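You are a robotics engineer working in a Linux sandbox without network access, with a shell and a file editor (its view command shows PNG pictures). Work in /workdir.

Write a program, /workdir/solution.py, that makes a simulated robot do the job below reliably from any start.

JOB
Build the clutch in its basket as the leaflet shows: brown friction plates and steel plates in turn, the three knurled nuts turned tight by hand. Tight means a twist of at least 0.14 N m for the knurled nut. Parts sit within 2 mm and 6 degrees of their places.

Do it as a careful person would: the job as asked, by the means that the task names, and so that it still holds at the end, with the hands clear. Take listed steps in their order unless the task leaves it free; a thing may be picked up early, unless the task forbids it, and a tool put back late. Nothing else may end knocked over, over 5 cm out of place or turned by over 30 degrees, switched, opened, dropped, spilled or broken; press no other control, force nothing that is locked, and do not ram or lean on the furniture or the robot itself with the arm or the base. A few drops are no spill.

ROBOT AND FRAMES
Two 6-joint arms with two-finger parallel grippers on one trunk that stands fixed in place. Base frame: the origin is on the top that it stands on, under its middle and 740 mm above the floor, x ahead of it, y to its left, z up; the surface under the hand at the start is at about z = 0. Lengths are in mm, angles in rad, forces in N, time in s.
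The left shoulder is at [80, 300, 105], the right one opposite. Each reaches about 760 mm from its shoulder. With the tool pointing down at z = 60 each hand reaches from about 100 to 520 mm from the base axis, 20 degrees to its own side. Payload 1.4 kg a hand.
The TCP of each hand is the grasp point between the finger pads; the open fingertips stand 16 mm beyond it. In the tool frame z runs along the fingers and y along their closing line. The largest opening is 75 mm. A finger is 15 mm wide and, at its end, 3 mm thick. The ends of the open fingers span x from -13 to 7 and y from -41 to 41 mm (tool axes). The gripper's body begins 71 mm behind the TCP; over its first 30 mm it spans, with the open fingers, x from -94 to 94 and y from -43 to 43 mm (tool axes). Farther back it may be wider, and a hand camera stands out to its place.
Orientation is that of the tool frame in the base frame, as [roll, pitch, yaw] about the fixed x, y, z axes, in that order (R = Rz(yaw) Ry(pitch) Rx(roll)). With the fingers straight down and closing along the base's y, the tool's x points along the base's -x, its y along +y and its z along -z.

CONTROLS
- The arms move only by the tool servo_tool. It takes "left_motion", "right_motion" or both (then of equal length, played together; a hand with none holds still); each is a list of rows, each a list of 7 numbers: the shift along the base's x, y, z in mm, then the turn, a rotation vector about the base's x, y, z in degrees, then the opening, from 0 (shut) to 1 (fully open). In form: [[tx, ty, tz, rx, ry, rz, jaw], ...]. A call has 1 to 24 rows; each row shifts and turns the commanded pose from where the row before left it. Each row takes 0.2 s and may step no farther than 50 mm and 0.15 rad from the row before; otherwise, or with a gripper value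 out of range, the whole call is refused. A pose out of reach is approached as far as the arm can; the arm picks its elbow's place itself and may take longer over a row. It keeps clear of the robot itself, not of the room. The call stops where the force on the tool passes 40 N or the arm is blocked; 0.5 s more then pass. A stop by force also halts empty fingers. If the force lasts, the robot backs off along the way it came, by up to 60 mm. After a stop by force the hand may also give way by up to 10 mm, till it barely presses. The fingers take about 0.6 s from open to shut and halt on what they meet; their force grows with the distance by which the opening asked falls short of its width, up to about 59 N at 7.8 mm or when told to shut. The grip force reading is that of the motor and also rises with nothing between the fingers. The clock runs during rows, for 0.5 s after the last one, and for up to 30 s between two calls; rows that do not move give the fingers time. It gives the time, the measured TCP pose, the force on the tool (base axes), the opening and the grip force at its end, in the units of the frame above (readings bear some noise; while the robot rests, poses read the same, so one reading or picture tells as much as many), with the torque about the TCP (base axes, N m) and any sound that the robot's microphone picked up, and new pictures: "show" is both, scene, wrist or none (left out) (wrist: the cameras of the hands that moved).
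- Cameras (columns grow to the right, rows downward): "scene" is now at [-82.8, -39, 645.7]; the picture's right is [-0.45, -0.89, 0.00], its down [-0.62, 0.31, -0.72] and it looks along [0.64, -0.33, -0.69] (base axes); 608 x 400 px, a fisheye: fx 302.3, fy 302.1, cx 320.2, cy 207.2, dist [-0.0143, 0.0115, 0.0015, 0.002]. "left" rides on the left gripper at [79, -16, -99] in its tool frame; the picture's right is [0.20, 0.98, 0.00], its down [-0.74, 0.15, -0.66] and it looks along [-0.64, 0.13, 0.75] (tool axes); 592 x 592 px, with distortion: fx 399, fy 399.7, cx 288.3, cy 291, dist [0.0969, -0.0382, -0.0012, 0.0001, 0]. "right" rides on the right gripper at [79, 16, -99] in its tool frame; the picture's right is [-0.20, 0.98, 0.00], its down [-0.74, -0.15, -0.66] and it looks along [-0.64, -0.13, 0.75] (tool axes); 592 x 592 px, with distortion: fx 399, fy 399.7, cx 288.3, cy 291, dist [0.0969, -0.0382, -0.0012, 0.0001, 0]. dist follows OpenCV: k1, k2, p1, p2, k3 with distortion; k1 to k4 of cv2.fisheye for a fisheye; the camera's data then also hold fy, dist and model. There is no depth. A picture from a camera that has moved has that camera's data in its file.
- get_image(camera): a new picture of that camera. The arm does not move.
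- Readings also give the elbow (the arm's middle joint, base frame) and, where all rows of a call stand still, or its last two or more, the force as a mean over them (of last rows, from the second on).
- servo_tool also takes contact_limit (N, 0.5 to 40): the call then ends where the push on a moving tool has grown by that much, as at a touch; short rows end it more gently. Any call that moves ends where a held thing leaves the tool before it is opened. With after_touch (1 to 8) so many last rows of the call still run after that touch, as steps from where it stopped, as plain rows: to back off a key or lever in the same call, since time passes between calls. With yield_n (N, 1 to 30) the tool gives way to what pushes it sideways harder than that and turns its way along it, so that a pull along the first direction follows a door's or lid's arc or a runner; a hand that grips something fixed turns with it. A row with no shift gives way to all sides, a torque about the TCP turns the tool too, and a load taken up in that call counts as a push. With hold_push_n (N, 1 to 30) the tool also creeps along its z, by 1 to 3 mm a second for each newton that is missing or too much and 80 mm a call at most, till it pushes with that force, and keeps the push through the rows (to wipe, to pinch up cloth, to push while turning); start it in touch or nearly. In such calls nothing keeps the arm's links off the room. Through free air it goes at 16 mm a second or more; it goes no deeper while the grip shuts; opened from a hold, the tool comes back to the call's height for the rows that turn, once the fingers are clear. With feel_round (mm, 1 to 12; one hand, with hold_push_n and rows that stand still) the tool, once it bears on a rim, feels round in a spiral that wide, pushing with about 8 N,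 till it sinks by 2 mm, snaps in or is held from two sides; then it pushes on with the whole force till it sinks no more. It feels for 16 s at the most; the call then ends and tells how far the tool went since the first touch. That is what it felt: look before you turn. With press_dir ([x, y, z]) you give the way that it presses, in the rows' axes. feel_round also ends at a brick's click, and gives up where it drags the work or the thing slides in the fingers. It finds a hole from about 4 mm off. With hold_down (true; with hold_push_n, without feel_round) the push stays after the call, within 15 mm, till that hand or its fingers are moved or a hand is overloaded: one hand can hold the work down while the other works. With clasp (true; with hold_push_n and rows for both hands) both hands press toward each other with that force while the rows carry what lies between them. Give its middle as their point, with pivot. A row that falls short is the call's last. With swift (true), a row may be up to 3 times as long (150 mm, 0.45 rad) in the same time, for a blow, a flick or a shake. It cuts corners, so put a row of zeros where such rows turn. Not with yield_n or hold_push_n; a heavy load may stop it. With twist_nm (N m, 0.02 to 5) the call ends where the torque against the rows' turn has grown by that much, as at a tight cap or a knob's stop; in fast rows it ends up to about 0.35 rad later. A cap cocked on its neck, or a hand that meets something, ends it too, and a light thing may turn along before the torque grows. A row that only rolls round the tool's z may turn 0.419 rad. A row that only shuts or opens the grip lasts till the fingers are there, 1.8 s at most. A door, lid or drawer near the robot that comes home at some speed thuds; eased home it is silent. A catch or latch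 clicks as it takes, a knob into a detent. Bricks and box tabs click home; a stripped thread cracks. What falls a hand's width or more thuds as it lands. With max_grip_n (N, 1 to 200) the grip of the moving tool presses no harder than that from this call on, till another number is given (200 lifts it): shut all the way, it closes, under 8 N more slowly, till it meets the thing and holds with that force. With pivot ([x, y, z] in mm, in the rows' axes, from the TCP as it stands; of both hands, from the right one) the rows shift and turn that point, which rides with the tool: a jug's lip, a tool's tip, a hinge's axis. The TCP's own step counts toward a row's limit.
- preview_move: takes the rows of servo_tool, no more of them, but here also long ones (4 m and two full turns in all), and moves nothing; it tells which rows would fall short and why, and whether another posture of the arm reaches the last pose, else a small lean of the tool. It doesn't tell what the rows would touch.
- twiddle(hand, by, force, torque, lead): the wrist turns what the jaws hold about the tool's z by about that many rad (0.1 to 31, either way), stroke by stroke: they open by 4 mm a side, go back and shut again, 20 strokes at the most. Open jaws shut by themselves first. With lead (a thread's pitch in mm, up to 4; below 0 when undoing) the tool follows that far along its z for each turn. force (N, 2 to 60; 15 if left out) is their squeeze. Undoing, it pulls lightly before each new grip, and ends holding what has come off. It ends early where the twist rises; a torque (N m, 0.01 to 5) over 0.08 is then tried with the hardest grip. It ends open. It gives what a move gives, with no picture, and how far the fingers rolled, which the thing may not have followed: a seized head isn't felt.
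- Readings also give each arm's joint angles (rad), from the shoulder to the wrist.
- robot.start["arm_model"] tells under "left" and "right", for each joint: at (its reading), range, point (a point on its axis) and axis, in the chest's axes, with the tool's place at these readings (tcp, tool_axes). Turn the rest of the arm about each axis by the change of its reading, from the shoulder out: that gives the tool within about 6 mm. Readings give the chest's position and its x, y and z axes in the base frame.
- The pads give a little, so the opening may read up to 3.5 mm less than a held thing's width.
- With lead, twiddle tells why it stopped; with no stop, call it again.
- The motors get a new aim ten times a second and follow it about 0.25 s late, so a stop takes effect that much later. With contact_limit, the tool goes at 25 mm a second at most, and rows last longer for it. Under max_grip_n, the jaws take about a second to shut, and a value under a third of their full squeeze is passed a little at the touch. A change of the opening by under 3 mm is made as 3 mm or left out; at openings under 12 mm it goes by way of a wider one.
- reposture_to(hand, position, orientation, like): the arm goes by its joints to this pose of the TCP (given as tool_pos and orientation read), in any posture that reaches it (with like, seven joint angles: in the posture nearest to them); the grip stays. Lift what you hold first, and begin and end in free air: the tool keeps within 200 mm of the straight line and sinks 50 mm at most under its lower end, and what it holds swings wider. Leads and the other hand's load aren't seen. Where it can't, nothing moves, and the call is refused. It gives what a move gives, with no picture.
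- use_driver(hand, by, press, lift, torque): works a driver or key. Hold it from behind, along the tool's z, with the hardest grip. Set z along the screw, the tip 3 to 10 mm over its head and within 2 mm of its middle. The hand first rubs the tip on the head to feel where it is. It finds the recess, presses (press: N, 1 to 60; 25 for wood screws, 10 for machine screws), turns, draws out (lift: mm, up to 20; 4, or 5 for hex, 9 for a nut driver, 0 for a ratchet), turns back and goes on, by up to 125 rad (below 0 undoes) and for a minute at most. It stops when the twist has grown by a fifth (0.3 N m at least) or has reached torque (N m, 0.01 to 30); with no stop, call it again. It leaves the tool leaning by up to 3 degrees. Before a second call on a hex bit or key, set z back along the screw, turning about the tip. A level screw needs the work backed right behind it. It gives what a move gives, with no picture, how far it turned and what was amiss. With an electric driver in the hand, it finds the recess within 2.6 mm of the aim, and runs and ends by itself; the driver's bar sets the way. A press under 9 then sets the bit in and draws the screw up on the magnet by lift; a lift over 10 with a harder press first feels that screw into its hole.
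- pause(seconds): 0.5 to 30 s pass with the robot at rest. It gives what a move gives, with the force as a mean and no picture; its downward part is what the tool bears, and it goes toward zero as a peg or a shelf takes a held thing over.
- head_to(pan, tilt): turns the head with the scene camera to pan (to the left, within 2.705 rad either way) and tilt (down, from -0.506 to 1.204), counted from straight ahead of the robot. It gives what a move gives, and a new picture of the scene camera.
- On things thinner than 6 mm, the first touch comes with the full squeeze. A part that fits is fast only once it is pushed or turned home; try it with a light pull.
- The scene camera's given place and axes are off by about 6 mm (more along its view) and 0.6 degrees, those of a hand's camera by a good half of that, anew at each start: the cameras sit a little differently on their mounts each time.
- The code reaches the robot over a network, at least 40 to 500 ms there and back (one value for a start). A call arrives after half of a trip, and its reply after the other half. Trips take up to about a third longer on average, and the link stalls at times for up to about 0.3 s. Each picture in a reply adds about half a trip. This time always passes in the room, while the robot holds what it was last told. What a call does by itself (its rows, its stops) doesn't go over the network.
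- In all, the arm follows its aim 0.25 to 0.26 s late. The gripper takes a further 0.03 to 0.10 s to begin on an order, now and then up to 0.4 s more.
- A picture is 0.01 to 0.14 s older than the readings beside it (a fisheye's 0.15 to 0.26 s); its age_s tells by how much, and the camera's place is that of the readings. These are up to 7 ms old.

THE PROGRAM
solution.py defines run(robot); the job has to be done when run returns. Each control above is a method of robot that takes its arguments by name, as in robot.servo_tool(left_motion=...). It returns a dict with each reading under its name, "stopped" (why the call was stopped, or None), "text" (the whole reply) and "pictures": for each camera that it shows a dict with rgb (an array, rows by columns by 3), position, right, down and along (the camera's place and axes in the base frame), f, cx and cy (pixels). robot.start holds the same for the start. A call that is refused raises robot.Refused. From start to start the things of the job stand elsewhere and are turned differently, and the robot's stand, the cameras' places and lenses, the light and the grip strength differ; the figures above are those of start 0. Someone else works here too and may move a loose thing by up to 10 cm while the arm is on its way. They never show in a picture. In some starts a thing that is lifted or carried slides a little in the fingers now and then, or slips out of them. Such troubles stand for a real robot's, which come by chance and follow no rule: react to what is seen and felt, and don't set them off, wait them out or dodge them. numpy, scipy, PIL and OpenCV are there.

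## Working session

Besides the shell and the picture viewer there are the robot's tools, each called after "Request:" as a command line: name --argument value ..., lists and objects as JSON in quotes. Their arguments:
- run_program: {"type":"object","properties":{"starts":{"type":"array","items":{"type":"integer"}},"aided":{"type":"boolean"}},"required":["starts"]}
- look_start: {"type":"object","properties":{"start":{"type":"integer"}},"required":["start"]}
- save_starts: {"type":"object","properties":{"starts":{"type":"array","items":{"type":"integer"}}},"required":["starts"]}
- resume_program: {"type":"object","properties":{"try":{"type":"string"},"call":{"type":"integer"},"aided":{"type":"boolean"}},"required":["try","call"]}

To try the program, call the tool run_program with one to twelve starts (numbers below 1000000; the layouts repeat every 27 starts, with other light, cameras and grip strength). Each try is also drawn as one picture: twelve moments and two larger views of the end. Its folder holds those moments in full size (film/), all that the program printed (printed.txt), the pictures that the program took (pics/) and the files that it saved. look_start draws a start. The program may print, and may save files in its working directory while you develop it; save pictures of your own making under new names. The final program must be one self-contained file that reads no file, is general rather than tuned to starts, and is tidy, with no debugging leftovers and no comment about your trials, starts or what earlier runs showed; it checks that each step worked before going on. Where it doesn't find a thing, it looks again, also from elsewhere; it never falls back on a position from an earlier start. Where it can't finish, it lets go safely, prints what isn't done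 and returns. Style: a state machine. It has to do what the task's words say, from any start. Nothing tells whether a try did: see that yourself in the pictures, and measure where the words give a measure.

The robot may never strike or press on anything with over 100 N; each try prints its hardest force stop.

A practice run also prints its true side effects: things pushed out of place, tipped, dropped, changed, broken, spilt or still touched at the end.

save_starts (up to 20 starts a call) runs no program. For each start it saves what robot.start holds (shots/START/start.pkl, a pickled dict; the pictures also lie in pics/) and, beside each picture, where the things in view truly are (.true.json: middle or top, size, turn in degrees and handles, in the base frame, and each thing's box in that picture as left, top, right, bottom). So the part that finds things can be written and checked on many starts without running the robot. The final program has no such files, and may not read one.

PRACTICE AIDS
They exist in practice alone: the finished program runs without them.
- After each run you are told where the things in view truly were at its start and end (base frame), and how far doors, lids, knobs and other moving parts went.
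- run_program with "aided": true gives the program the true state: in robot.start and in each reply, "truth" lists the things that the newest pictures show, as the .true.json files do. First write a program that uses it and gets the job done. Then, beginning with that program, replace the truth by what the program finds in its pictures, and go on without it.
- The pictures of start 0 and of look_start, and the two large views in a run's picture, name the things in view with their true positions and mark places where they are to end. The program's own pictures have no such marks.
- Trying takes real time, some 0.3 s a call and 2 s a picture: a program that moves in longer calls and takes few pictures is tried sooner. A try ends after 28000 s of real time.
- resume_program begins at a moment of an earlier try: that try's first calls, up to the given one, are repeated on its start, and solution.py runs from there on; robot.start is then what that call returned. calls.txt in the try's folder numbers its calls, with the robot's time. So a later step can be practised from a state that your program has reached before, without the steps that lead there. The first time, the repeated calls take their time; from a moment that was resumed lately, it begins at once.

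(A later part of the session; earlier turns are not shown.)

```bash
cd /workdir && cat src/e_plan.py
```

```text
# ---------------------------------------------------------------- room to move

FINGER = finger_shape(0)
BODY = box((-94, 10), (-45, 45), (-71, -180))
CAMERA = np.array([79.0, 0, -99])
FLIP = pose(rx(pi))
SPANS = np.linspace(0, 1, 10)[:, None]
HOVER = 45.0
SIGHT = 440.0                   # how far a hand's camera makes out the parts


def camera_body(sign):
    axes = np.array([[-0.2 * sign, 0.98, 0], [-0.74, -0.15 * sign, -0.66], [-0.64, -0.13 * sign, 0.75]])
    return np.vstack([box((-20, 20), (-18, 22), (0, -24)) @ axes + CAMERA + [0, 16 * sign, 0],
                      box((8, 12), (-20, 20), (-90, -150))])


HAND_CORNERS = {sign: [BODY, camera_body(sign)] for sign in (1, -1)}
HAND_FACES = {sign: [faces(c) for c in corners] for sign, corners in HAND_CORNERS.items()}


def outside(hulls, P):
    """How far each point lies outside the nearest of some convex hulls."""
    return np.min([(planes[:, :3] @ P.T + planes[:, 3:]).max(0) for planes in hulls], axis=0)


def finger_room(P, narrow, wide):
    """How far each point (tool frame) is from the fingers as they go from one opening to another."""
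    y = np.abs(P[:, 1]) - narrow / 2
    y = np.where(y < 1.4, y, np.maximum(y - (wide - narrow) / 2, 1.4))
    return outside(FINGER.blocks[:3], np.c_[P[:, 0], y, P[:, 2]])


def meets_itself(arm, q):
    """Whether the arm is at the end of a joint's range, or its hand too near its own foot, upper arm or trunk."""
    joints, T = arm.chain(q)
    if np.any(q < LOWEST - 0.01) or np.any(q > HIGHEST + 0.01) or (joints[3] - arm.foot) @ rz(arm.sign * q[0])[:, 0] < 75:
        return True
    if any(apart(q, refused) < 35 for refused in arm.refused):
        return True
    if norm(joints[3, :2]) < 240:
        trunk = np.outer(joints[3, 2] - 150 + 200 * SPANS, UP)
        if norm(joints[3, :2]) < 115 or outside(HAND_FACES[arm.sign], apply(inv(T), trunk)).min() < 80:
            return True
    if norm((T[:3, 3] - arm.foot)[:2]) > 250:
        return False
    foot, upper_arm = (apply(inv(T), P) for P in (arm.foot - SPANS * 105 * UP, joints[0] + SPANS * (joints[1] - joints[0])))
    body, camera = ([planes] for planes in HAND_FACES[arm.sign])
    gaps = (outside(body, np.vstack([foot, upper_arm])).min() - 65, outside(camera, foot).min() - 46,
            outside(camera, upper_arm).min() - 42, finger_room(foot, 60, 60).min() - 76)
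    return min(gaps) < 0


class Space:
    """Points on all that an arm must keep clear of; they lie close together round the place of work."""

    def __init__(self, solids, work=None):
        clouds = []
        for shape, T in solids:
            centre, radius = shape.size()
            step, pad = (15, 7) if radius > 170 else (7, 1.5)
            P = apply(T, shape.skin(step))
            if work is not None and radius <= 170 and norm(apply(T, centre) - work) < radius + 70:
                fine = apply(T, shape.skin(2))
                fine = fine[(norm(fine - work, axis=1) < 70) & (fine[:, 2] > work[2] - 20)]
                clouds.append(np.c_[fine, np.zeros(len(fine))])
                P = P[norm(P - work, axis=1) > 66]
            clouds.append(np.c_[P, np.full(len(P), pad)])
        cloud = np.vstack(clouds)
        self.points, self.pads = cloud[cloud[:, 2] > 0.5, :3], cloud[cloud[:, 2] > 0.5, 3]
        self.tree = cKDTree(self.points)
        self.tall = cKDTree(self.points[self.points[:, 2] > 60])

    def near(self, T, centre, radius):
        found = self.tree.query_ball_point(apply(T, centre), radius)
        return apply(inv(T), self.points[found]), self.pads[found]

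    def room(self, arm, q, narrow, wide):
        return -50.0 if meets_itself(arm, q) else self.clearance(arm, q, narrow, wide)

    def clearance(self, arm, q, narrow, wide, load=None):
        """How near the arm comes to anything at the readings q, with its fingers between two openings."""
        T, joints = arm.tool(q), arm.joints(q)
        links = [a + SPANS * (b - a) for a, b in zip(joints, joints[1:])]
        rooms = [apply(T, np.vstack(HAND_CORNERS[arm.sign]))[:, 2].min() - 1,
                 apply(T, box((-5, 7), (-wide / 2 - 2.8, wide / 2 + 2.8), (16,)))[:, 2].min() + 2.5,
                 self.tall.query(np.vstack(links), distance_upper_bound=120)[0].min() - 50]
        P, pads = self.near(T, [-20, 0, -20], 105)
        if len(P):
            rooms.append((finger_room(P, narrow, wide) - pads).min())
        P, pads = self.near(T, [0, 0, -120], 150)
        if len(P):
            rooms.append((outside(HAND_FACES[arm.sign], P) - pads).min() - 3)
        if load is not None:
            kind, held = load
            P, pads = self.near(T @ held, [0, 0, 0], kind.radius + 50)
            rooms.append((T @ held)[2, 3] - kind.half - kind.radius * sin(radians(tilt(T @ held))))
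            rooms.append(norm((T @ held)[:3, 3] - arm.base()) - kind.radius - 55)
            if len(P):
                reach = kind.radius + (6.5 if kind is FRICTION else 0)
                rooms.append((np.maximum(norm(P[:, :2], axis=1) - reach, np.abs(P[:, 2]) - kind.half) - pads).min())
        return min(rooms)

    def clear(self, arm, q, p):
        """Whether the hand's camera has a free line of sight to p."""
        eye = (arm.tool(q) @ arm.mount)[:3, 3]
        line = eye + np.outer(np.linspace(0, 1 - 70 / norm(p - eye), 25), p - eye)
        return self.tree.query(line)[0].min() > 14

    def route(self, arm, goal, load=None):
        """Joint readings that lead from where the arm is to the goal, clear of everything."""
        def room(q):
            return self.clearance(arm, q, *sorted((arm.width, arm.width if load else arm.jaw)), load)

        def free(a, b):
            """Near its ends a route may be as cramped as they are."""
            for q in arm.between(a, b, 20):
                need = min([margin] + [spare - 1.5 + 0.12 * apart(q, end) for end, spare in ends])
                if room(q) < need or (meets_itself(arm, q) and min(apart(q, start), apart(q, goal)) > 50):
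                    return False
            return True

        start = arm.q
        ends = [(start, room(start)), (goal, room(goal))]
        ways = [[]] + [[raised(arm, start, h), raised(arm, goal, h)] for h in (30, 60, 100, 150)]
        ways += [[raised(arm, start, h), folded(start[0]), folded(goal[0]), raised(arm, goal, k)]
                 for h, k in product((60, 0), repeat=2)]
        for margin in (22, 9):
            for way in ways:
                if all(free(a, b) for a, b in zip([start] + way, way + [goal])):
                    return way + [goal]
            way = explore(start, goal, free)
            if way:
                return way
        raise NoWay('the %s arm finds no free way' % arm.hand)


def apart(a, b):
    """About how many millimetres lie between two postures."""
    return norm((a - b) * [400, 400, 300, 200, 200, 80], axis=-1)


def explore(start, goal, free):
    """Grows trees of free moves, of all joints or of a few, from both ends till they meet.

    Gives the postures after the start, or None.
    """
    rng, trees = np.random.default_rng(1), ([[start]], [[goal]])
    for k in range(700):
        turn = rng.uniform(min(start[0], goal[0]) - 0.5, max(start[0], goal[0]) + 0.5)
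        aim = folded(turn) + rng.normal(size=6) * [0, 0.45, 0.45, 0.25, 0.15, 0.9] + rng.uniform() * np.array([0, 0.7, -0.4, -0.3, 0, 0])
        tree, other = trees[k % 2], trees[1 - k % 2]
        way = min(tree, key=lambda w: apart(w[-1], aim))
        aim = np.where(rng.uniform(size=6) < rng.choice([0, 0.6]), way[-1] + 1e-6, aim)
        q = way[-1] + (aim - way[-1]) * min(1, rng.uniform(40, 200) / apart(aim, way[-1]))
        if not free(way[-1], q):
            continue
        tree.append(way + [q])
        back = min(other, key=lambda w: apart(w[-1], q))
        if free(q, back[-1]):
            way, short = (tree[-1] + back[::-1])[::-1 if k % 2 else 1], []
            while len(way) > 1:
                way = way[next((n for n in range(len(way) - 1, 1, -1) if free(way[0], way[n])), 1):]
                short.append(way[0])
            return short
    return None


def folded(turn):
    """Joint readings with the hand drawn in, high over the table."""
    return np.array([turn, -0.55, 1.85, 1.42, pi / 2, 0.0])


def raised(arm, q, height):
    """Joint readings with the fingertips that much higher. Near full stretch the elbow keeps its bend, and the tool leans."""
    tool = arm.tool(q)
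    straight = arm.solve(lifted(tool, height)) if q[2] > 0.85 else None
    if straight is not None:
        return straight
    tip = apply(tool, 14 * UP) - arm.base()
    lean = height / max(norm(tip[:2]) - 20, 150)
    return q + [0, -lean, 0, min(-lean * (tip[2] + height / 2) / 250, HIGHEST[3] - q[3]), 0, 0]


def viewpoints(arm, space, p, distances, rolls, margin):
    """Joint readings at which the hand's camera sees p in front of the fingers; the near and steep ones first."""
    sight = arm.mount[:3, :3] @ unit([0, -0.33, 1])
    options = []
    for pitch, roll, distance in product(range(-36, 61, 12), rolls, distances):
        R = arm.facing(p, pitch, roll)[:3, :3]
        cost = abs(pitch + 10) + abs(roll) / 5 + distance / 2 + 150 * max((R @ sight)[2] + 0.7, 0)
        options.append((cost, pose(R, p - R @ (arm.mount[:3, 3] + distance * sight))))
    for _, tool in sorted(options, key=lambda o: o[0]):
        q = arm.solve(tool, 0.08)
        if q is not None and space.room(arm, q, OPEN, OPEN) > margin and space.clear(arm, q, p):
            yield q


def covered(arm, q, P):
    """Which points the hand's camera would see well at the readings q."""
    X = apply(inv(arm.tool(q) @ arm.mount), P)
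    u, v = (X[:, :2] / np.maximum(X[:, 2:], 1)).T
    beside_fingers = (np.abs(u) < 0.6) & (v > -0.6) & (v < -0.12)
    return (norm(X, axis=1) < SIGHT - 60) & (beside_fingers | ((np.abs(u) < 0.24) & (np.abs(v) < 0.25)))


def outlooks(arm, space, cells, variant):
    """Joint readings that have stretches of the given cells in view; each variant views them in another way."""
    distance, rolls = ((290, (0, 45, -45, 100, -100)), (240, (50, -50, 105, -105)), (260, (-75, 75, 20)))[variant % 3]
    cells = cells[norm((cells - arm.base())[:, :2], axis=1) < 780]
    places = cells[np.unique(cells[:, :2] // 70, axis=0, return_index=True)[1]]
    return [q for p in places for q in islice(viewpoints(arm, space, p, [distance], rolls, 25), 1)]


# ---------------------------------------------------------------- grips

@dataclass(eq=False)
class Grip:
    held: np.ndarray            # the part's pose in the tool frame
    width: float                # the opening on the part
    loose: float                # the opening that just frees it
    cost: float = 0.0
    sink: float = 0.5           # how much deeper the tool is sent; for a shallow bite, onto what bears the part

    @property
    def slant(self):
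        """Degrees between the tool and the part's axis."""
        return 180 - tilt(self.held)

    @property
    def squeeze(self):
        return OPEN if self.loose < self.width else 0.0


def grips(kind):
    """The ways to hold a kind of part: round its waist, or a ring from inside or by its wall."""
    if kind.waist:
        turns = range(0, kind.fold, 10) if kind.fold else [0]
        spots = [(a, 0, 2 * kind.waist[0], 2 * kind.waist[0] + 9, 0) for a in turns]
    elif kind is FRICTION:
        spots = [(a, 0, 69, 61, 0) for a in range(0, 60, 10)] + [(0, y, 19, 28, 2) for y in (-48, 48)]
    else:
        spots = [(0, y, 16, 25, 0) for y in (-43, 43)]
    widest = 50 if kind in PLATES else 90 if kind.either_way else 175
    slants = [s for a in [0, 8, 15, 22, 30, 36, 41, 45, 49, 53, 60, 75, 90, 105, 120, 135, 150, 165] if a <= widest
              for s in {a, -a}]
    found = []
    for slant, (rank, bite), (turn, y, width, loose, cost) in product(slants, enumerate(kind.bites), spots):
        if kind is FRICTION:
            if not y and abs(slant) > (0 if rank else 15):
                continue
            cost += rank * (0.5 if y else 7.5)
        R = ry(-radians(slant)) @ DOWN
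        pad = np.array([0.5 + np.clip(4.2 * sin(radians(slant)), -3, 3), 0, 12.3])
        below = -((np.array([[-5, 0, 16], [7, 0, 16]]) - pad) @ R.T)[:, 2].min()
        height = kind.half - bite + below
        if abs(slant) > 55:
            height, pad = kind.waist[1] + 2 * rank, pad - [0, 0, 1]
        tool = pose(rz(radians(turn))) @ pose(R, np.array([0, y, height]) - R @ pad)
        if kind in PLATES:
            cost += 25 * max(0.45 - unit(apply(tool, CAMERA))[2], 0)
        found.append(Grip(inv(tool), width, loose, cost + 1.5 * rank, 2.0 if bite < 3.7 else 0.5))
    return found


GRIPS = {kind: grips(kind) for kind in PLATES + SMALL}


def likenesses(kind, T, toward):
    """The poses in which a part looks as it does at T. A round one's begin with the x axis level, or toward a bearing."""
    found = []
    for S in [T, T @ FLIP] if kind.either_way else [T]:
        if kind.either_way and S[2, 2] < -0.5:
            continue
        if not kind.fold:
            level = np.cross(UP, S[:3, 2]) if 8 < tilt(S) < 172 else np.cross(UP, toward)
            local = S[:3, :3].T @ level
            S = S @ pose(rz(np.arctan2(local[1], local[0]) - pi / 2))
        found += [S @ pose(rz(radians(a))) for a in range(0, 360, kind.fold or 15)]
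    return found


@dataclass
class Goal:
    """Where a part is to be let go."""
    T: np.ndarray
    entry: float = 0.0          # how much higher it first meets something
    hover: float = HOVER        # how much higher it is clear of everything
    fall: float = 0.0           # how much higher it may be let go
    cost: float = 0.0
    seat: bool = False          # its place in the clutch, not a spot on the table


@dataclass
class Plan:
    cost: float
    arm: Arm
    grip: Grip
    take: np.ndarray            # the part's pose as it is taken
    goal: Goal
    put: np.ndarray             # the part's pose as it is let go


def posture_cost(arm, q):
    near_limit = np.maximum(0.2 - np.minimum(q - LOWEST, HIGHEST - q), 0)
    return 0.5 * q[5] ** 2 + 2 * (q[4] - pi / 2) ** 2 + 40 * (near_limit ** 2).sum() + 50 * max(0.9 - q[2], 0) ** 2


def cramped(room):
    return np.inf if room < 0.3 else 0.6 * max(4 - room, 0) ** 2


def screwing(arm, nut, held, step=0.1, angle=4.2, margin=0.05):
    """Joint readings, about step rad apart, that screw a held nut down from its pose by an angle, or as far as the arm can."""
    path, back = [], inv(held)
    for a in np.linspace(0, angle, round(angle / step) + 1):
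        q = arm.solve(nut @ pose(rz(-a), (0, 0, -PITCH * a / (2 * pi))) @ back, margin)
        if q is None or (path and abs(q[5] - path[-1][5]) > 1):
            break
        path.append(q)
    return path


class Stroke:
    """The way in which an arm turns a nut farthest at a time: the grip, the turn to begin with and the angle."""

    def __init__(self, arm, p):
        def steps(held, turn):
            return len(screwing(arm, pose(turn, p), held, 0.15)) - 1

        options = product([g for g in GRIPS[NUT] if g.slant < 16 and not g.cost], map(rz, np.arange(0, 2 * pi, 0.15)))
        grip, self.turn = max(options, key=lambda o: steps(lifted(o[0].held, 1.5), o[1]) - o[0].slant / 4)
        self.arm, self.held = arm, lifted(grip.held, 1.5)
        self.angle = 0.15 * max(steps(self.held, self.turn), 0)

    def path(self, p, step):
        """The joint readings for a nut whose middle is at p."""
        path = screwing(self.arm, pose(self.turn, p), self.held, step, self.angle, -0.03)
        if len(path) < 2:
            raise Trouble('the arm cannot turn the nut')
        return path


def best_put(arm, kind, grip, goal, space):
    """The cost and the pose of the best way to let a gripped part go at a goal."""
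    options = []
    for T in likenesses(kind, goal.T, goal.T[:3, 3] - arm.base()):
        tool = T @ inv(grip.held)
        q = arm.solve(tool) if tool[2, 2] < -0.45 else None
        if q is not None and (not goal.seat or arm.solve(lifted(tool, goal.hover), 0.02) is not None):
            short = max(12 - len(screwing(arm, T, grip.held, 0.25)), 0) if goal.seat and kind is NUT else 0
            options.append((posture_cost(arm, q) + 0.3 * short ** 2, T))
    best = np.inf, None
    for cost, T in sorted(options, key=lambda o: o[0])[:10]:
        for fall in np.arange(0, goal.fall + 0.1, 1.5):
            q = arm.solve(lifted(T @ inv(grip.held), fall))
            if cost + 0.5 * fall >= best[0] or q is None:
                break
            room = space.room(arm, q, *sorted((grip.width, grip.loose))) + (1.5 if goal.fall else 0)
            if cost + 0.5 * fall + cramped(room) < best[0]:
                best = cost + 0.5 * fall + cramped(room), lifted(T, fall)
    return best


def make_plan(arm, part, goals, solids, bound=np.inf):
    """The cheapest way for an arm to bring a part to one of the goals, if one is cheaper than bound."""
    kind, here = part.kind, Space(solids, part.p)
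    poses = likenesses(kind, part.T, part.p - arm.base())
    own = kind.shape.skin(2)
    options = []
    for grip in GRIPS[kind]:
        least = grip.cost + min(goal.cost + slant_cost(kind, grip, goal) for goal in goals)
        for T in poses if least < bound else []:
            tool = T @ inv(grip.held)
            q = arm.solve(tool, 0.02) if tool[2, 2] < -0.5 and abs(tool[2, 1]) < 0.5 else None
            if q is not None and all(norm(gap(tool, bad) / [4, 4, 2, .2, .2, .2]) > 1 for bad in part.barred):
                cost = posture_cost(arm, q) + 5 * (1 + tool[2, 2]) + 12 * tool[2, 1] ** 2
                options.append((least + cost, grip.cost + cost, grip, T, q))
    best, puts, spaces = None, {}, {}
    for least, cost, grip, T, q in sorted(options, key=lambda o: o[0]):
        if least >= bound:
            break
        if puts.get(grip, (0,))[0] + cost >= bound:
            continue
        if kind in PLATES and finger_room(apply(grip.held, own), grip.loose, grip.loose).min() < 1.5:
            puts[grip] = np.inf, None, None
            continue
        openings = sorted((grip.width, grip.loose))
        cost += cramped(here.room(arm, q, *openings))
        if cost >= bound or min(here.room(arm, raised(arm, q, h), *openings) for h in (12, 28, HOVER)) < 0.3:
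            continue
        if grip not in puts:
            puts[grip] = np.inf, None, None
            for k, goal in enumerate(goals):
                extra = goal.cost + slant_cost(kind, grip, goal)
                if extra < min(puts[grip][0], bound):
                    if k not in spaces:
                        spaces[k] = Space(solids, goal.T[:3, 3])
                    put_cost, put = best_put(arm, kind, grip, goal, spaces[k])
                    if put_cost + extra < puts[grip][0]:
                        puts[grip] = put_cost + extra, goal, put
        if cost + puts[grip][0] < bound:
            bound = cost + puts[grip][0]
            best = Plan(bound, arm, grip, T, *puts[grip][1:])
    return best


def slant_cost(kind, grip, goal):
    """Parts go into the clutch best with the tool along their axis; a nut has to be turned that way."""
    if not goal.seat:
        return grip.slant / 40 if tilt(goal.T) < 45 else 0
    if grip.slant > (16 if kind is NUT else 42):
        return np.inf
    return grip.slant / (1 if kind is NUT else 10 if kind in (FRICTION, STEEL) else 4)


def renew(plan, part, solids):
    """Fits a plan to where its part has been seen since; tells whether the plan still holds."""
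    arm, grip = plan.arm, plan.grip
    take = min(likenesses(part.kind, part.T, part.p - arm.base()), key=lambda T: norm(gap(plan.take, T)[3:]))
    if not part.kind.fold:
        take = pose(swing(plan.take[:3, 2], take[:3, 2]) @ plan.take[:3, :3], part.p)
    q, d = arm.solve(take @ inv(grip.held), 0.0), gap(plan.take, take)
    if q is None or norm(d[:3]) > 14 or norm(d[3:]) > radians(12):
        return False
    plan.take, space = take, Space(solids, part.p)
    return min(space.room(arm, raised(arm, q, h), *sorted((grip.width, grip.loose))) for h in (0, 12, 28)) > 0


def raking(arm, part, solids):
    """How the shut fingertips, set down behind a part's top, draw it toward the arm.

    Gives their first and last pose and the part's way, or None. A part on its side rolls along under the fingers,
    so they begin that much farther behind it; were it to get out under their tips, it would spring away.
    """
    space, skin = Space(solids, part.p), apply(part.T, part.kind.shape.skin(2))
    inward, riding = (arm.base() - part.p) * [1, 1, 0], skin + UP * (16 if part.kind in PLATES else 3.5)
    rolls = part.kind in SMALL and 60 < tilt(part.T) < 120
    across = rolls * unit(np.cross(UP, part.T[:3, 2]))
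    strokes, margins = ((45, 30, 23, 17, 12, 7), (9, 6)) if rolls else ((130, 80, 45, 20), (10, 6, 2, -3))
    options = []
    for angle in radians(np.arange(-60, 61, 15)):
        way = rz(angle) @ unit(inward)
        gaps = np.array([space.tree.query(riding + s * way)[0].min() for s in range(0, 140, 5)])
        free = 5 * np.argmax(np.r_[gaps < min(2.5, gaps[0] - 0.5), True]) - 12
        lengths = {min(length, free) for length in strokes if free > 10}
        askew = abs(way @ across) * norm(np.cross(way, across))
        for share, pitch, roll, beyond, length in product((1, 0.5, 0), (44, 50, 56, 59, 62), (90, -90), margins, lengths):
            gain = min(length * cos(angle), max(norm(inward) - 590, 30))
            cost = 60 * askew - 3 * gain if rolls else 50 * abs(angle) * (1.3 - share) - 0.7 * gain
            options.append((cost - 5 * beyond + abs(pitch - 52) + length / 20, share * angle, pitch, roll, beyond, length * way))
    for _, turn, pitch, roll, beyond, way in sorted(options, key=lambda o: o[0]):
        R, out, slope = rz(turn) @ arm.facing(part.p, pitch, roll)[:3, :3], rz(turn) @ -unit(inward), np.tan(radians(80 - pitch))
        ahead, beside = (skin - part.p) @ out, (skin - part.p) @ np.cross(UP, out)
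        k = np.argmax(np.where((ahead < 20) & (np.abs(beside) < 7), skin[:, 2] + slope * ahead, -99))
        edge, slip = np.r_[(part.p + ahead[k] * out)[:2], skin[k, 2]], across * (across @ way)
        behind = beyond - slip @ out
        if rolls and (slope * behind > edge[2] or not -0.7 * behind < slip @ R[:, 0] < 6):
            continue
        first, last = (pose(R, edge + beyond * out + shift - np.clip(slope * depth, 0, edge[2]) * UP
                            - R @ [-2, -2.8 * np.sign(R[2, 1]), 16]) for shift, depth in ((-slip, behind), (way, beyond)))
        path = [arm.solve(first + share * (last - first), 0.0) for share in np.linspace(0, 1, 7)]
        if all(q is not None and space.room(arm, q, 0, 0) > 2 for q in path):
            return first, last, way
    return None
```

```bash
cd /workdir && cat dev/m_full.py dev/m_tight2.py dev/trace.py dev/logproxy.py; cat dev/dry.py | head -80
```

```text
def run(robot):
    robot = _L['robot'] = Proxy(robot); log('start', startno()); guarded(Job(robot), limit=2600)
def run(robot):
    robot = _L['robot'] = Proxy(robot); _L['keep'] = True
    job = restore('/workdir/runs/020_start110/snap/0349_run_down.pkl')
    arm = job.world.right; arm.read(robot.start); arm.aim = arm.reading; arm.jaw = NUT_FREE
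    job.part.T = job.todo[0].pose(job.world.fixture.basket, 93.2)
    def yaw():
        t = robot.get_image(camera='scene')['truth']; log('YAW', [(x['name'][:7], x['yaw'], x['centre']) for x in t if ('nut' in x['name'] and x['centre'][2] > 80) or 'basket' in x['name']])
    done = Job.done
    def d(j): yaw(); return done(j)
    Job.done = d
    guarded(job, 'run_down', limit=3000)
import sys as _sys, resource as _res, traceback as _tb
_L = {'f': None, 'robot': None}
def log(*a):
    if _L['f'] is None: _L['f'] = open(_L.get('path', 'log.txt'), 'w')
    r = _L['robot']; print('#%d t%.0f c%.0f' % (r.n, r.last.get('clock', 0), _tm.process_time()), *a, file=_L['f'], flush=True)
_seen = {}
def print(*a, **k):
    import builtins
    if 'file' not in k and a and isinstance(a[0], str) and a[0] == 'Trouble:':
        key = str(a[1])[:40]; _seen[key] = _seen.get(key, 0) + 1
        if _seen[key] > 1: return
        a = ('T:', str(a[1])[:70])
    builtins.print(*a, **k)
SHORT = {FRICTION: 'F', STEEL: 'S', PRESSURE: 'PP', BEARING: 'bear', PIN: 'pin', SPRING: 'spr', RETAINER: 'ret', NUT: 'nut', None: '-'}
def ps(T): return '(%.1f,%.1f,%.1f t%.0f y%.0f)' % (*T[:3, 3], tilt(T), np.degrees(np.arctan2(T[1, 0], T[0, 0])))
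def pp(p): return SHORT[p.kind] + ps(p.T) + 's%.1f' % p.sure
def gs(d): return '[%.1f %.1f %.1f|%.1f %.1f %.1f]' % (*d[:3], *np.degrees(d[3:]))
def wrap(cls, name, before=None, after=None):
    f = getattr(cls, name) if cls else globals()[name]
    def g(*a, **k):
        c = before(*a, **k) if before else None
        r = f(*a, **k)
        if after: after(r, c, *a, **k)
        return r
    g.__name__ = name
    if cls: setattr(cls, name, g)
    else: globals()[name] = g
def _state(name):
    def b(job):
        log('==', name, pp(job.part) + true_of(job.part) if job.part and name in ('inspect', 'grasp', 'make_room', 'rake') else '', 'todo%d' % len(job.todo) if name == 'choose' else '')
        if name in ('choose', 'run_down', 'insert', 'check', 'recover') and _L.get('snap', True): snapshot(job, name)
    wrap(Job, name, b)
for _n in 'prepare search choose inspect make_room rake grasp carry put_down insert start_thread run_down tighten check recover finish'.split(): _state(_n)
_CONST = {**{SHORT[k]: k for k in PLATES + SMALL}, **{n: globals()[n] for n in 'WALL BINS POLE LEAFLET ARM_PLATE'.split()}}
class _P(_pk.Pickler):
    def persistent_id(s, o):
        if isinstance(o, Proxy) or o is _L['robot']: return 'robot'
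        for k, v in _CONST.items():
            if o is v: return k
        if type(o).__module__ == __name__ and isinstance(o, type): return 'cls:' + o.__name__
        if o is _mk: return 'cls:_mk'
    def reducer_override(s, o):
        if type(o).__name__ in ('Job', 'Fixture', 'World', 'Arm', 'Part', 'Step', 'Plan', 'Grip', 'Goal', 'Stroke'): return _mk, (type(o).__name__,), o.__dict__
        return NotImplemented
def _mk(n): return object.__new__(globals()[n])
class _U(_pk.Unpickler):
    def persistent_load(s, k): return _L['robot'] if k == 'robot' else globals()[k[4:]] if k.startswith('cls:') else _CONST[k]
def snapshot(job, name):
    try: _snapshot(job, name)
    except Exception as e: log('snapshot failed', e)
def _snapshot(job, name):
    o, job.outlooks = job.outlooks, {}
    _os.makedirs('snap', exist_ok=True)
    with open('snap/%04d_%s.pkl' % (job.robot.n, name), 'wb') as f: _P(f).dump(job)
    job.outlooks = o
def restore(path):
    job = _U(open(path, 'rb')).load(); n = len(job.todo); job.todo = job.todo if _L.get('keep') else leaflet_steps()[-n:]; return job
def _kit(r, c, w, view, arm, cov):
    m = view.ground(view.centre * [1, .7], 20); d = apply(r.T, m) - m
    log('   kit %.2f n%d shift %.1f %.1f %.1f' % (r.score, r.count, *d))
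wrap(World, 'fixture_in', None, _kit)
def _perc(r, c, w, arm):
    new = [p for p in w.parts if p not in c]; gone = [p for p in c if p not in w.parts]
    moved = [pp(p) for p in c if p in w.parts and norm(p.p - c[p][:3, 3]) > 2]
    log('   perceive', arm.hand[0], '+', ' '.join(map(pp, new)), '-', ' '.join(map(pp, gone)), '~', ' '.join(moved))
wrap(World, 'perceive', lambda w, arm: {p: p.T for p in w.parts}, _perc)
wrap(World, 'weigh', lambda w, v, a: w.held, lambda r, c, w, v, a: log('   weigh', r, '%.2f' % _L.get('rate', 0), gs(gap(c, w.held)), 'part', ps(w.load.T), 'w%.1f' % a.width, 'F', a.force, true_of(w.load)))
wrap(None, 'refit', None, lambda r, c, *a, **k: _L.__setitem__('rate', r.score))
wrap(World, 'seated', None, lambda r, c, w, v, p, seat: log('   seated', SHORT[p.kind], '%.2f n0' % p.score, ps(p.T), 'off', gs(gap(seat, p.T)), true_of(p), 'turn %.1f' % np.degrees(gap(pose(), w.fixture.basket)[5])))
def _plan(r, c, job, part, *ign):
    log('   plan' + '-' * len(ign), pp(part), None if not r else '%s cost %.1f slant %.0f w%.0f held %s q %s -> %s %s' % (r.arm.hand[0], r.cost, r.grip.slant, r.grip.width, r.grip.held[:3, 3], r.arm.solve(r.take @ inv(r.grip.held), -.1), 'seat' if r.goal.seat else 'spot', ps(r.put)))
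wrap(Job, 'plan_for', None, _plan)
wrap(None, 'raking', None, lambda r, c, arm, p, s: log('   raking', r and (ps(r[0]), ps(r[1]), arm.solve(r[0], -.1))))
wrap(Arm, 'grip', None, lambda r, c, a, w, **k: (w != NUT_FREE and k.get('max_grip_n', 200) == 200) and log('   grip %.0f -> %.1f tool %s' % (w, a.width, ps(a.tool()))))
wrap(Arm, 'play', None, lambda r, c, a, *x, **k: a.cut_short and log('   CUT', a.cut_short))
wrap(Job, 'spin', None, lambda r, c, j, *a, **k: log('   stroke', np.round(a, 2), 'deg %.0f' % (r[0] * 360), r[1], 'tw %.2f' % _L.get('tw', 0), _L.get('F'), _L.get('err')))
def _tw(r, c, a, *x, **k):
    if 'twist_nm' in k: _L.update(tw=a.twist, F=a.force, err=gs(gap(a.reading, a.chain(x[0][-1])[1])) if x[0] else '')
wrap(Arm, 'play', None, _tw)
wrap(Job, 'nut_height', None, lambda r, c, j, h: log('   nut_height %.1f -> %.1f' % (h, r), '%.2f' % _L.get('rate', 0), ps(j.part.T), true_of(j.part), 'turn %.1f' % np.degrees(gap(pose(), j.world.fixture.basket)[5])))
def _tr(self, *a): Exception.__init__(self, *a); log('!! TROUBLE', *a)
Trouble.__init__ = _tr
def which(robot):
    key = np.array(robot.start['pictures']['scene']['position']) if 'scene' in robot.start['pictures'] else np.zeros(3)
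    m = _pk.load(open('/workdir/dev/startkeys.pkl', 'rb'))
    return next((s for s, k in m.items() if norm(k - key) < .01), None)
def summary(job):
    log('parts', ' '.join(map(pp, job.world.parts)))
    print('calls', job.robot.n, 'cpu %.0f' % _tm.process_time(), 'MB', _res.getrusage(0).ru_maxrss // 1024, 'todo', len(job.todo), 'troubles', list(_seen.values()))
_SH = {'friction plate': 'F', 'steel clutch plate': 'S', 'clutch spring': 'spr', 'release bearing': 'bear', 'lifter pin': 'pin', 'knurled nut': 'nut', 'pressure plate': 'PP', 'spring retainer': 'ret'}
def startno(): return int(_os.getcwd().split('start')[-1].split('_')[0].split('/')[0])
def true_of(part):
    t = _L['robot'].last.get('truth')
    if not t: return ''
    if 'K' not in _L and _L['robot'].start.get('truth'): t = _L['robot'].start['truth'] + t
    t = t['things'] if isinstance(t, dict) else t
    b = next((x for x in t if 'basket' in x['name']), None)
    if b: _L['K'] = inv(pose(rz(radians(b['yaw'] + 90)), (*b['centre'][:2], 0)))
    if 'K' not in _L: return ''
    c = [(apply(_L['K'], x['centre']), x) for x in t if _SH.get(x['name']) == SHORT[part.kind]]
    if not c: return 'TRUE none'
    p, x = min(c, key=lambda c: norm(c[0] - part.p))
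    return 'TRUE(%.1f,%.1f,%.1f t%s y%.0f z%s)' % (*p, x['tilt'], x['yaw'] + np.degrees(np.arctan2(_L['K'][1, 0], _L['K'][0, 0])), x['foot_top_z'])
def text(r): return ' '.join(str(r['text']).split())[:420]
def guarded(job, state=None, limit=3000):
    choose = Job.choose
    Job.choose = lambda j: choose(j) if j.robot.last['clock'] < limit else None
    if state: Job.prepare = getattr(Job, state)
    try: job.run()
    except Exception: log(_tb.format_exc()); print(_tb.format_exc()[-400:])
    summary(job)

_twists = Job.twists
def _tws(job, height, force=None):
    seen = []
    try:
        for t in _twists(job, height, force): seen.append(t); yield t
    finally: log('   twists', force, 'mean %.3f last8 %.3f' % (np.mean(seen), np.mean(seen[-8:])), np.array(seen), 'g', _L['robot'].last['right_grip_force'], _L['robot'].last.get('sound', ''))
Job.twists = _tws

# ======== dev only
import pickle as _pk, time as _tm, os as _os
class Proxy:
    def __init__(s, robot):
        s._r = robot; s.start = robot.start; s.Refused = robot.Refused; s.n = 0; s._f = open('calls.pkl', 'wb'); s.last = robot.start
        _pk.dump(('start', {}, robot.start), s._f)
    def __getattr__(s, name):
        f = getattr(s._r, name)
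        def call(**kw):
            s.n += 1
            try: r = f(**kw)
            except s._r.Refused as e:
                _pk.dump((name, kw, str(e)), s._f); s._f.flush(); raise
            q = dict(r)
            if q.get('pictures'): q['pictures'] = {k: {**v, 'rgb': cv2.imencode('.png', v['rgb'])[1]} for k, v in q['pictures'].items()}
            _pk.dump((name, kw, q), s._f); s._f.flush(); s.last = r
            if name not in ('servo_tool', 'head_to'): log('   CALL', name, kw, text(r))
            return r
        return call
np.set_printoptions(precision=2, suppress=True, linewidth=170)
def draw(view, shape, T, img=None, scale=2, col=(0, 255, 0), but=None):
    if img is None: img = cv2.resize(view.rgb, None, fx=scale, fy=scale, interpolation=cv2.INTER_CUBIC)
    P, _ = view.edges(shape, T, but)
    if len(P):
        for u in (view.project(apply(T, P)) + .5) * scale - .5: cv2.circle(img, (int(u[0] * 16), int(u[1] * 16)), 12, col, -1, cv2.LINE_AA, 4)
    return img
"""Dry run: ideal kinematic robot, perception from a list of true parts."""
import sys,pickle,time; sys.path.insert(0,'/workdir/dev')
import soldev as S; from soldev import *
from lay import things,SH
KN={v:k for k,v in SHORT.items()}
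class Fake:
    class Refused(Exception): pass
    def __init__(s,start):
        s.start=start;s.n=0;s.last=dict(start);s.T={};s.clock=0;s.pics=0
        for h in('left','right'):
            r,p,y=start[h+'_orientation'];s.T[h]=pose(rz(y)@ry(p)@rx(r),start[h+'_tool_pos'])
    def servo_tool(s,show=None,**kw):
        from scipy.spatial.transform import Rotation as Ro
        s.n+=1;r=dict(s.last);s.pics+=bool(show)
        for h in('left','right'):
            rows=kw.get(h+'_motion')
            if not rows: continue
            assert len(rows)<=24
            for row in rows:
                assert norm(row[:3])<=50 and norm(radians(row[3:6]))<=(.45 if kw.get('swift') else .15) and 0<=row[6]<=1,row
                s.T[h]=nudge(s.T[h],np.r_[row[:3],radians(row[3:6])])
            s.clock+=.2*len(rows)+.8
            r[h+'_tool_pos']=s.T[h][:3,3];r[h+'_orientation']=Ro.from_matrix(s.T[h][:3,:3]).as_euler('xyz');w=row[6]*75
            pl=s.job.plan
            if pl and pl.arm.hand==h and abs(w-pl.grip.squeeze)<.1 and (s.job.world.load or abs(s.last[h+'_width']-pl.grip.loose)<.1 and len(rows)==1): w=pl.grip.width
            if kw.get('max_grip_n',200)<200 or kw.get('twist_nm') or (w==0 and s.job.stroke and not s.job.world.load and s.job.part and s.job.part.kind is NUT and s.job.part.p[2]>95): w=19
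            r[h+'_moment']=[0,0,.3*(w==19)]
            r[h+'_width']=w
        r['clock']=s.clock;r['stopped']='torque' if kw.get('twist_nm',0)>.205 else None;s.last=r;return r
    def twiddle(s,**kw): s.n+=1;return {**s.last,'stopped':'tight'}
def truth(n):
    try: return [(KN[k],T) for k,T in pickle.load(open('/workdir/dev/maps.pkl','rb'))[n]]
    except Exception: pass
    T=things(n);out=[]
    st=pickle.load(open(f'/workdir/shots/{n}/start.pkl','rb'));K=inv(find_fixture(View(st['pictures']['scene'])).T)
    for t in T:
        if t['name'] in SH: out.append((KN[SH[t['name']]],pose(None,[*apply(K,t['centre'])[:2],t['centre'][2]])))
    for k,ps_ in((RETAINER,[(135,y,22) for y in(115,165,215)]),(PIN,[(120,-20,10.25)]),(NUT,[(135,-y,17) for y in(115,165,215)])):
        for p in ps_[:k.count-sum(a is k for a,_ in out)]: out.append((k,pose(None,p)))
    return out
def dry(n):
    st=pickle.load(open(f'/workdir/shots/{n}/start.pkl','rb'));rb=Fake(st);S._L.update(robot=rb,f=None,path=f'/tmp/dry{n}.txt',snap=False)
    hidden=[Part(k,T) for k,T in truth(n)]
    def look(w,arm):
        arm.play([],0,show='wrist');v=View(st['pictures'][arm.hand]);w.stage(v,arm);arm.calibrated=True;return v
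    def revisit(w,v,p):
        if v.shows(apply(p.T,p.kind.shape.skin(4)),p).mean()>.4: p.sure=max(p.sure,v.scale(p.p));p.view=v.given
    def discover(w,v,d):
        for p in list(hidden):
            if norm(p.p-v.eye)<SIGHT and v.shows(apply(p.T,p.kind.shape.skin(4)),p).mean()>.6: hidden.remove(p);w.parts.append(p);p.sure=v.scale(p.p);p.view=v.given;p.score=.6
    World.look=look;World.revisit=revisit;World.discover=discover;World.weigh=lambda *a:True;World.seated=lambda w,v,p,s:(setattr(p,'T',s),setattr(p,'score',.6))
    def nh(j,h): j.part.T=j.todo[0].pose(pose(),max(h,92.8));return max(h,92.8)
    Job.nut_height=nh
    def wg(w,v,a):
        if _sys._getframe(2).f_code.co_name=='start_thread': w.load.T=lifted(w.load.T,-8)
        return True
    import sys as _sys
    World.weigh=wg
    job=rb.job=Job(rb);t=time.process_time();job.run();print(n,'todo',len(job.todo),'calls',rb.n,'pics',rb.pics,'clock %.0f cpu %.0f'%(rb.clock,time.process_time()-t),flush=True)
if __name__=='__main__':
    for n in sys.argv[1:]: dry(int(n))
```

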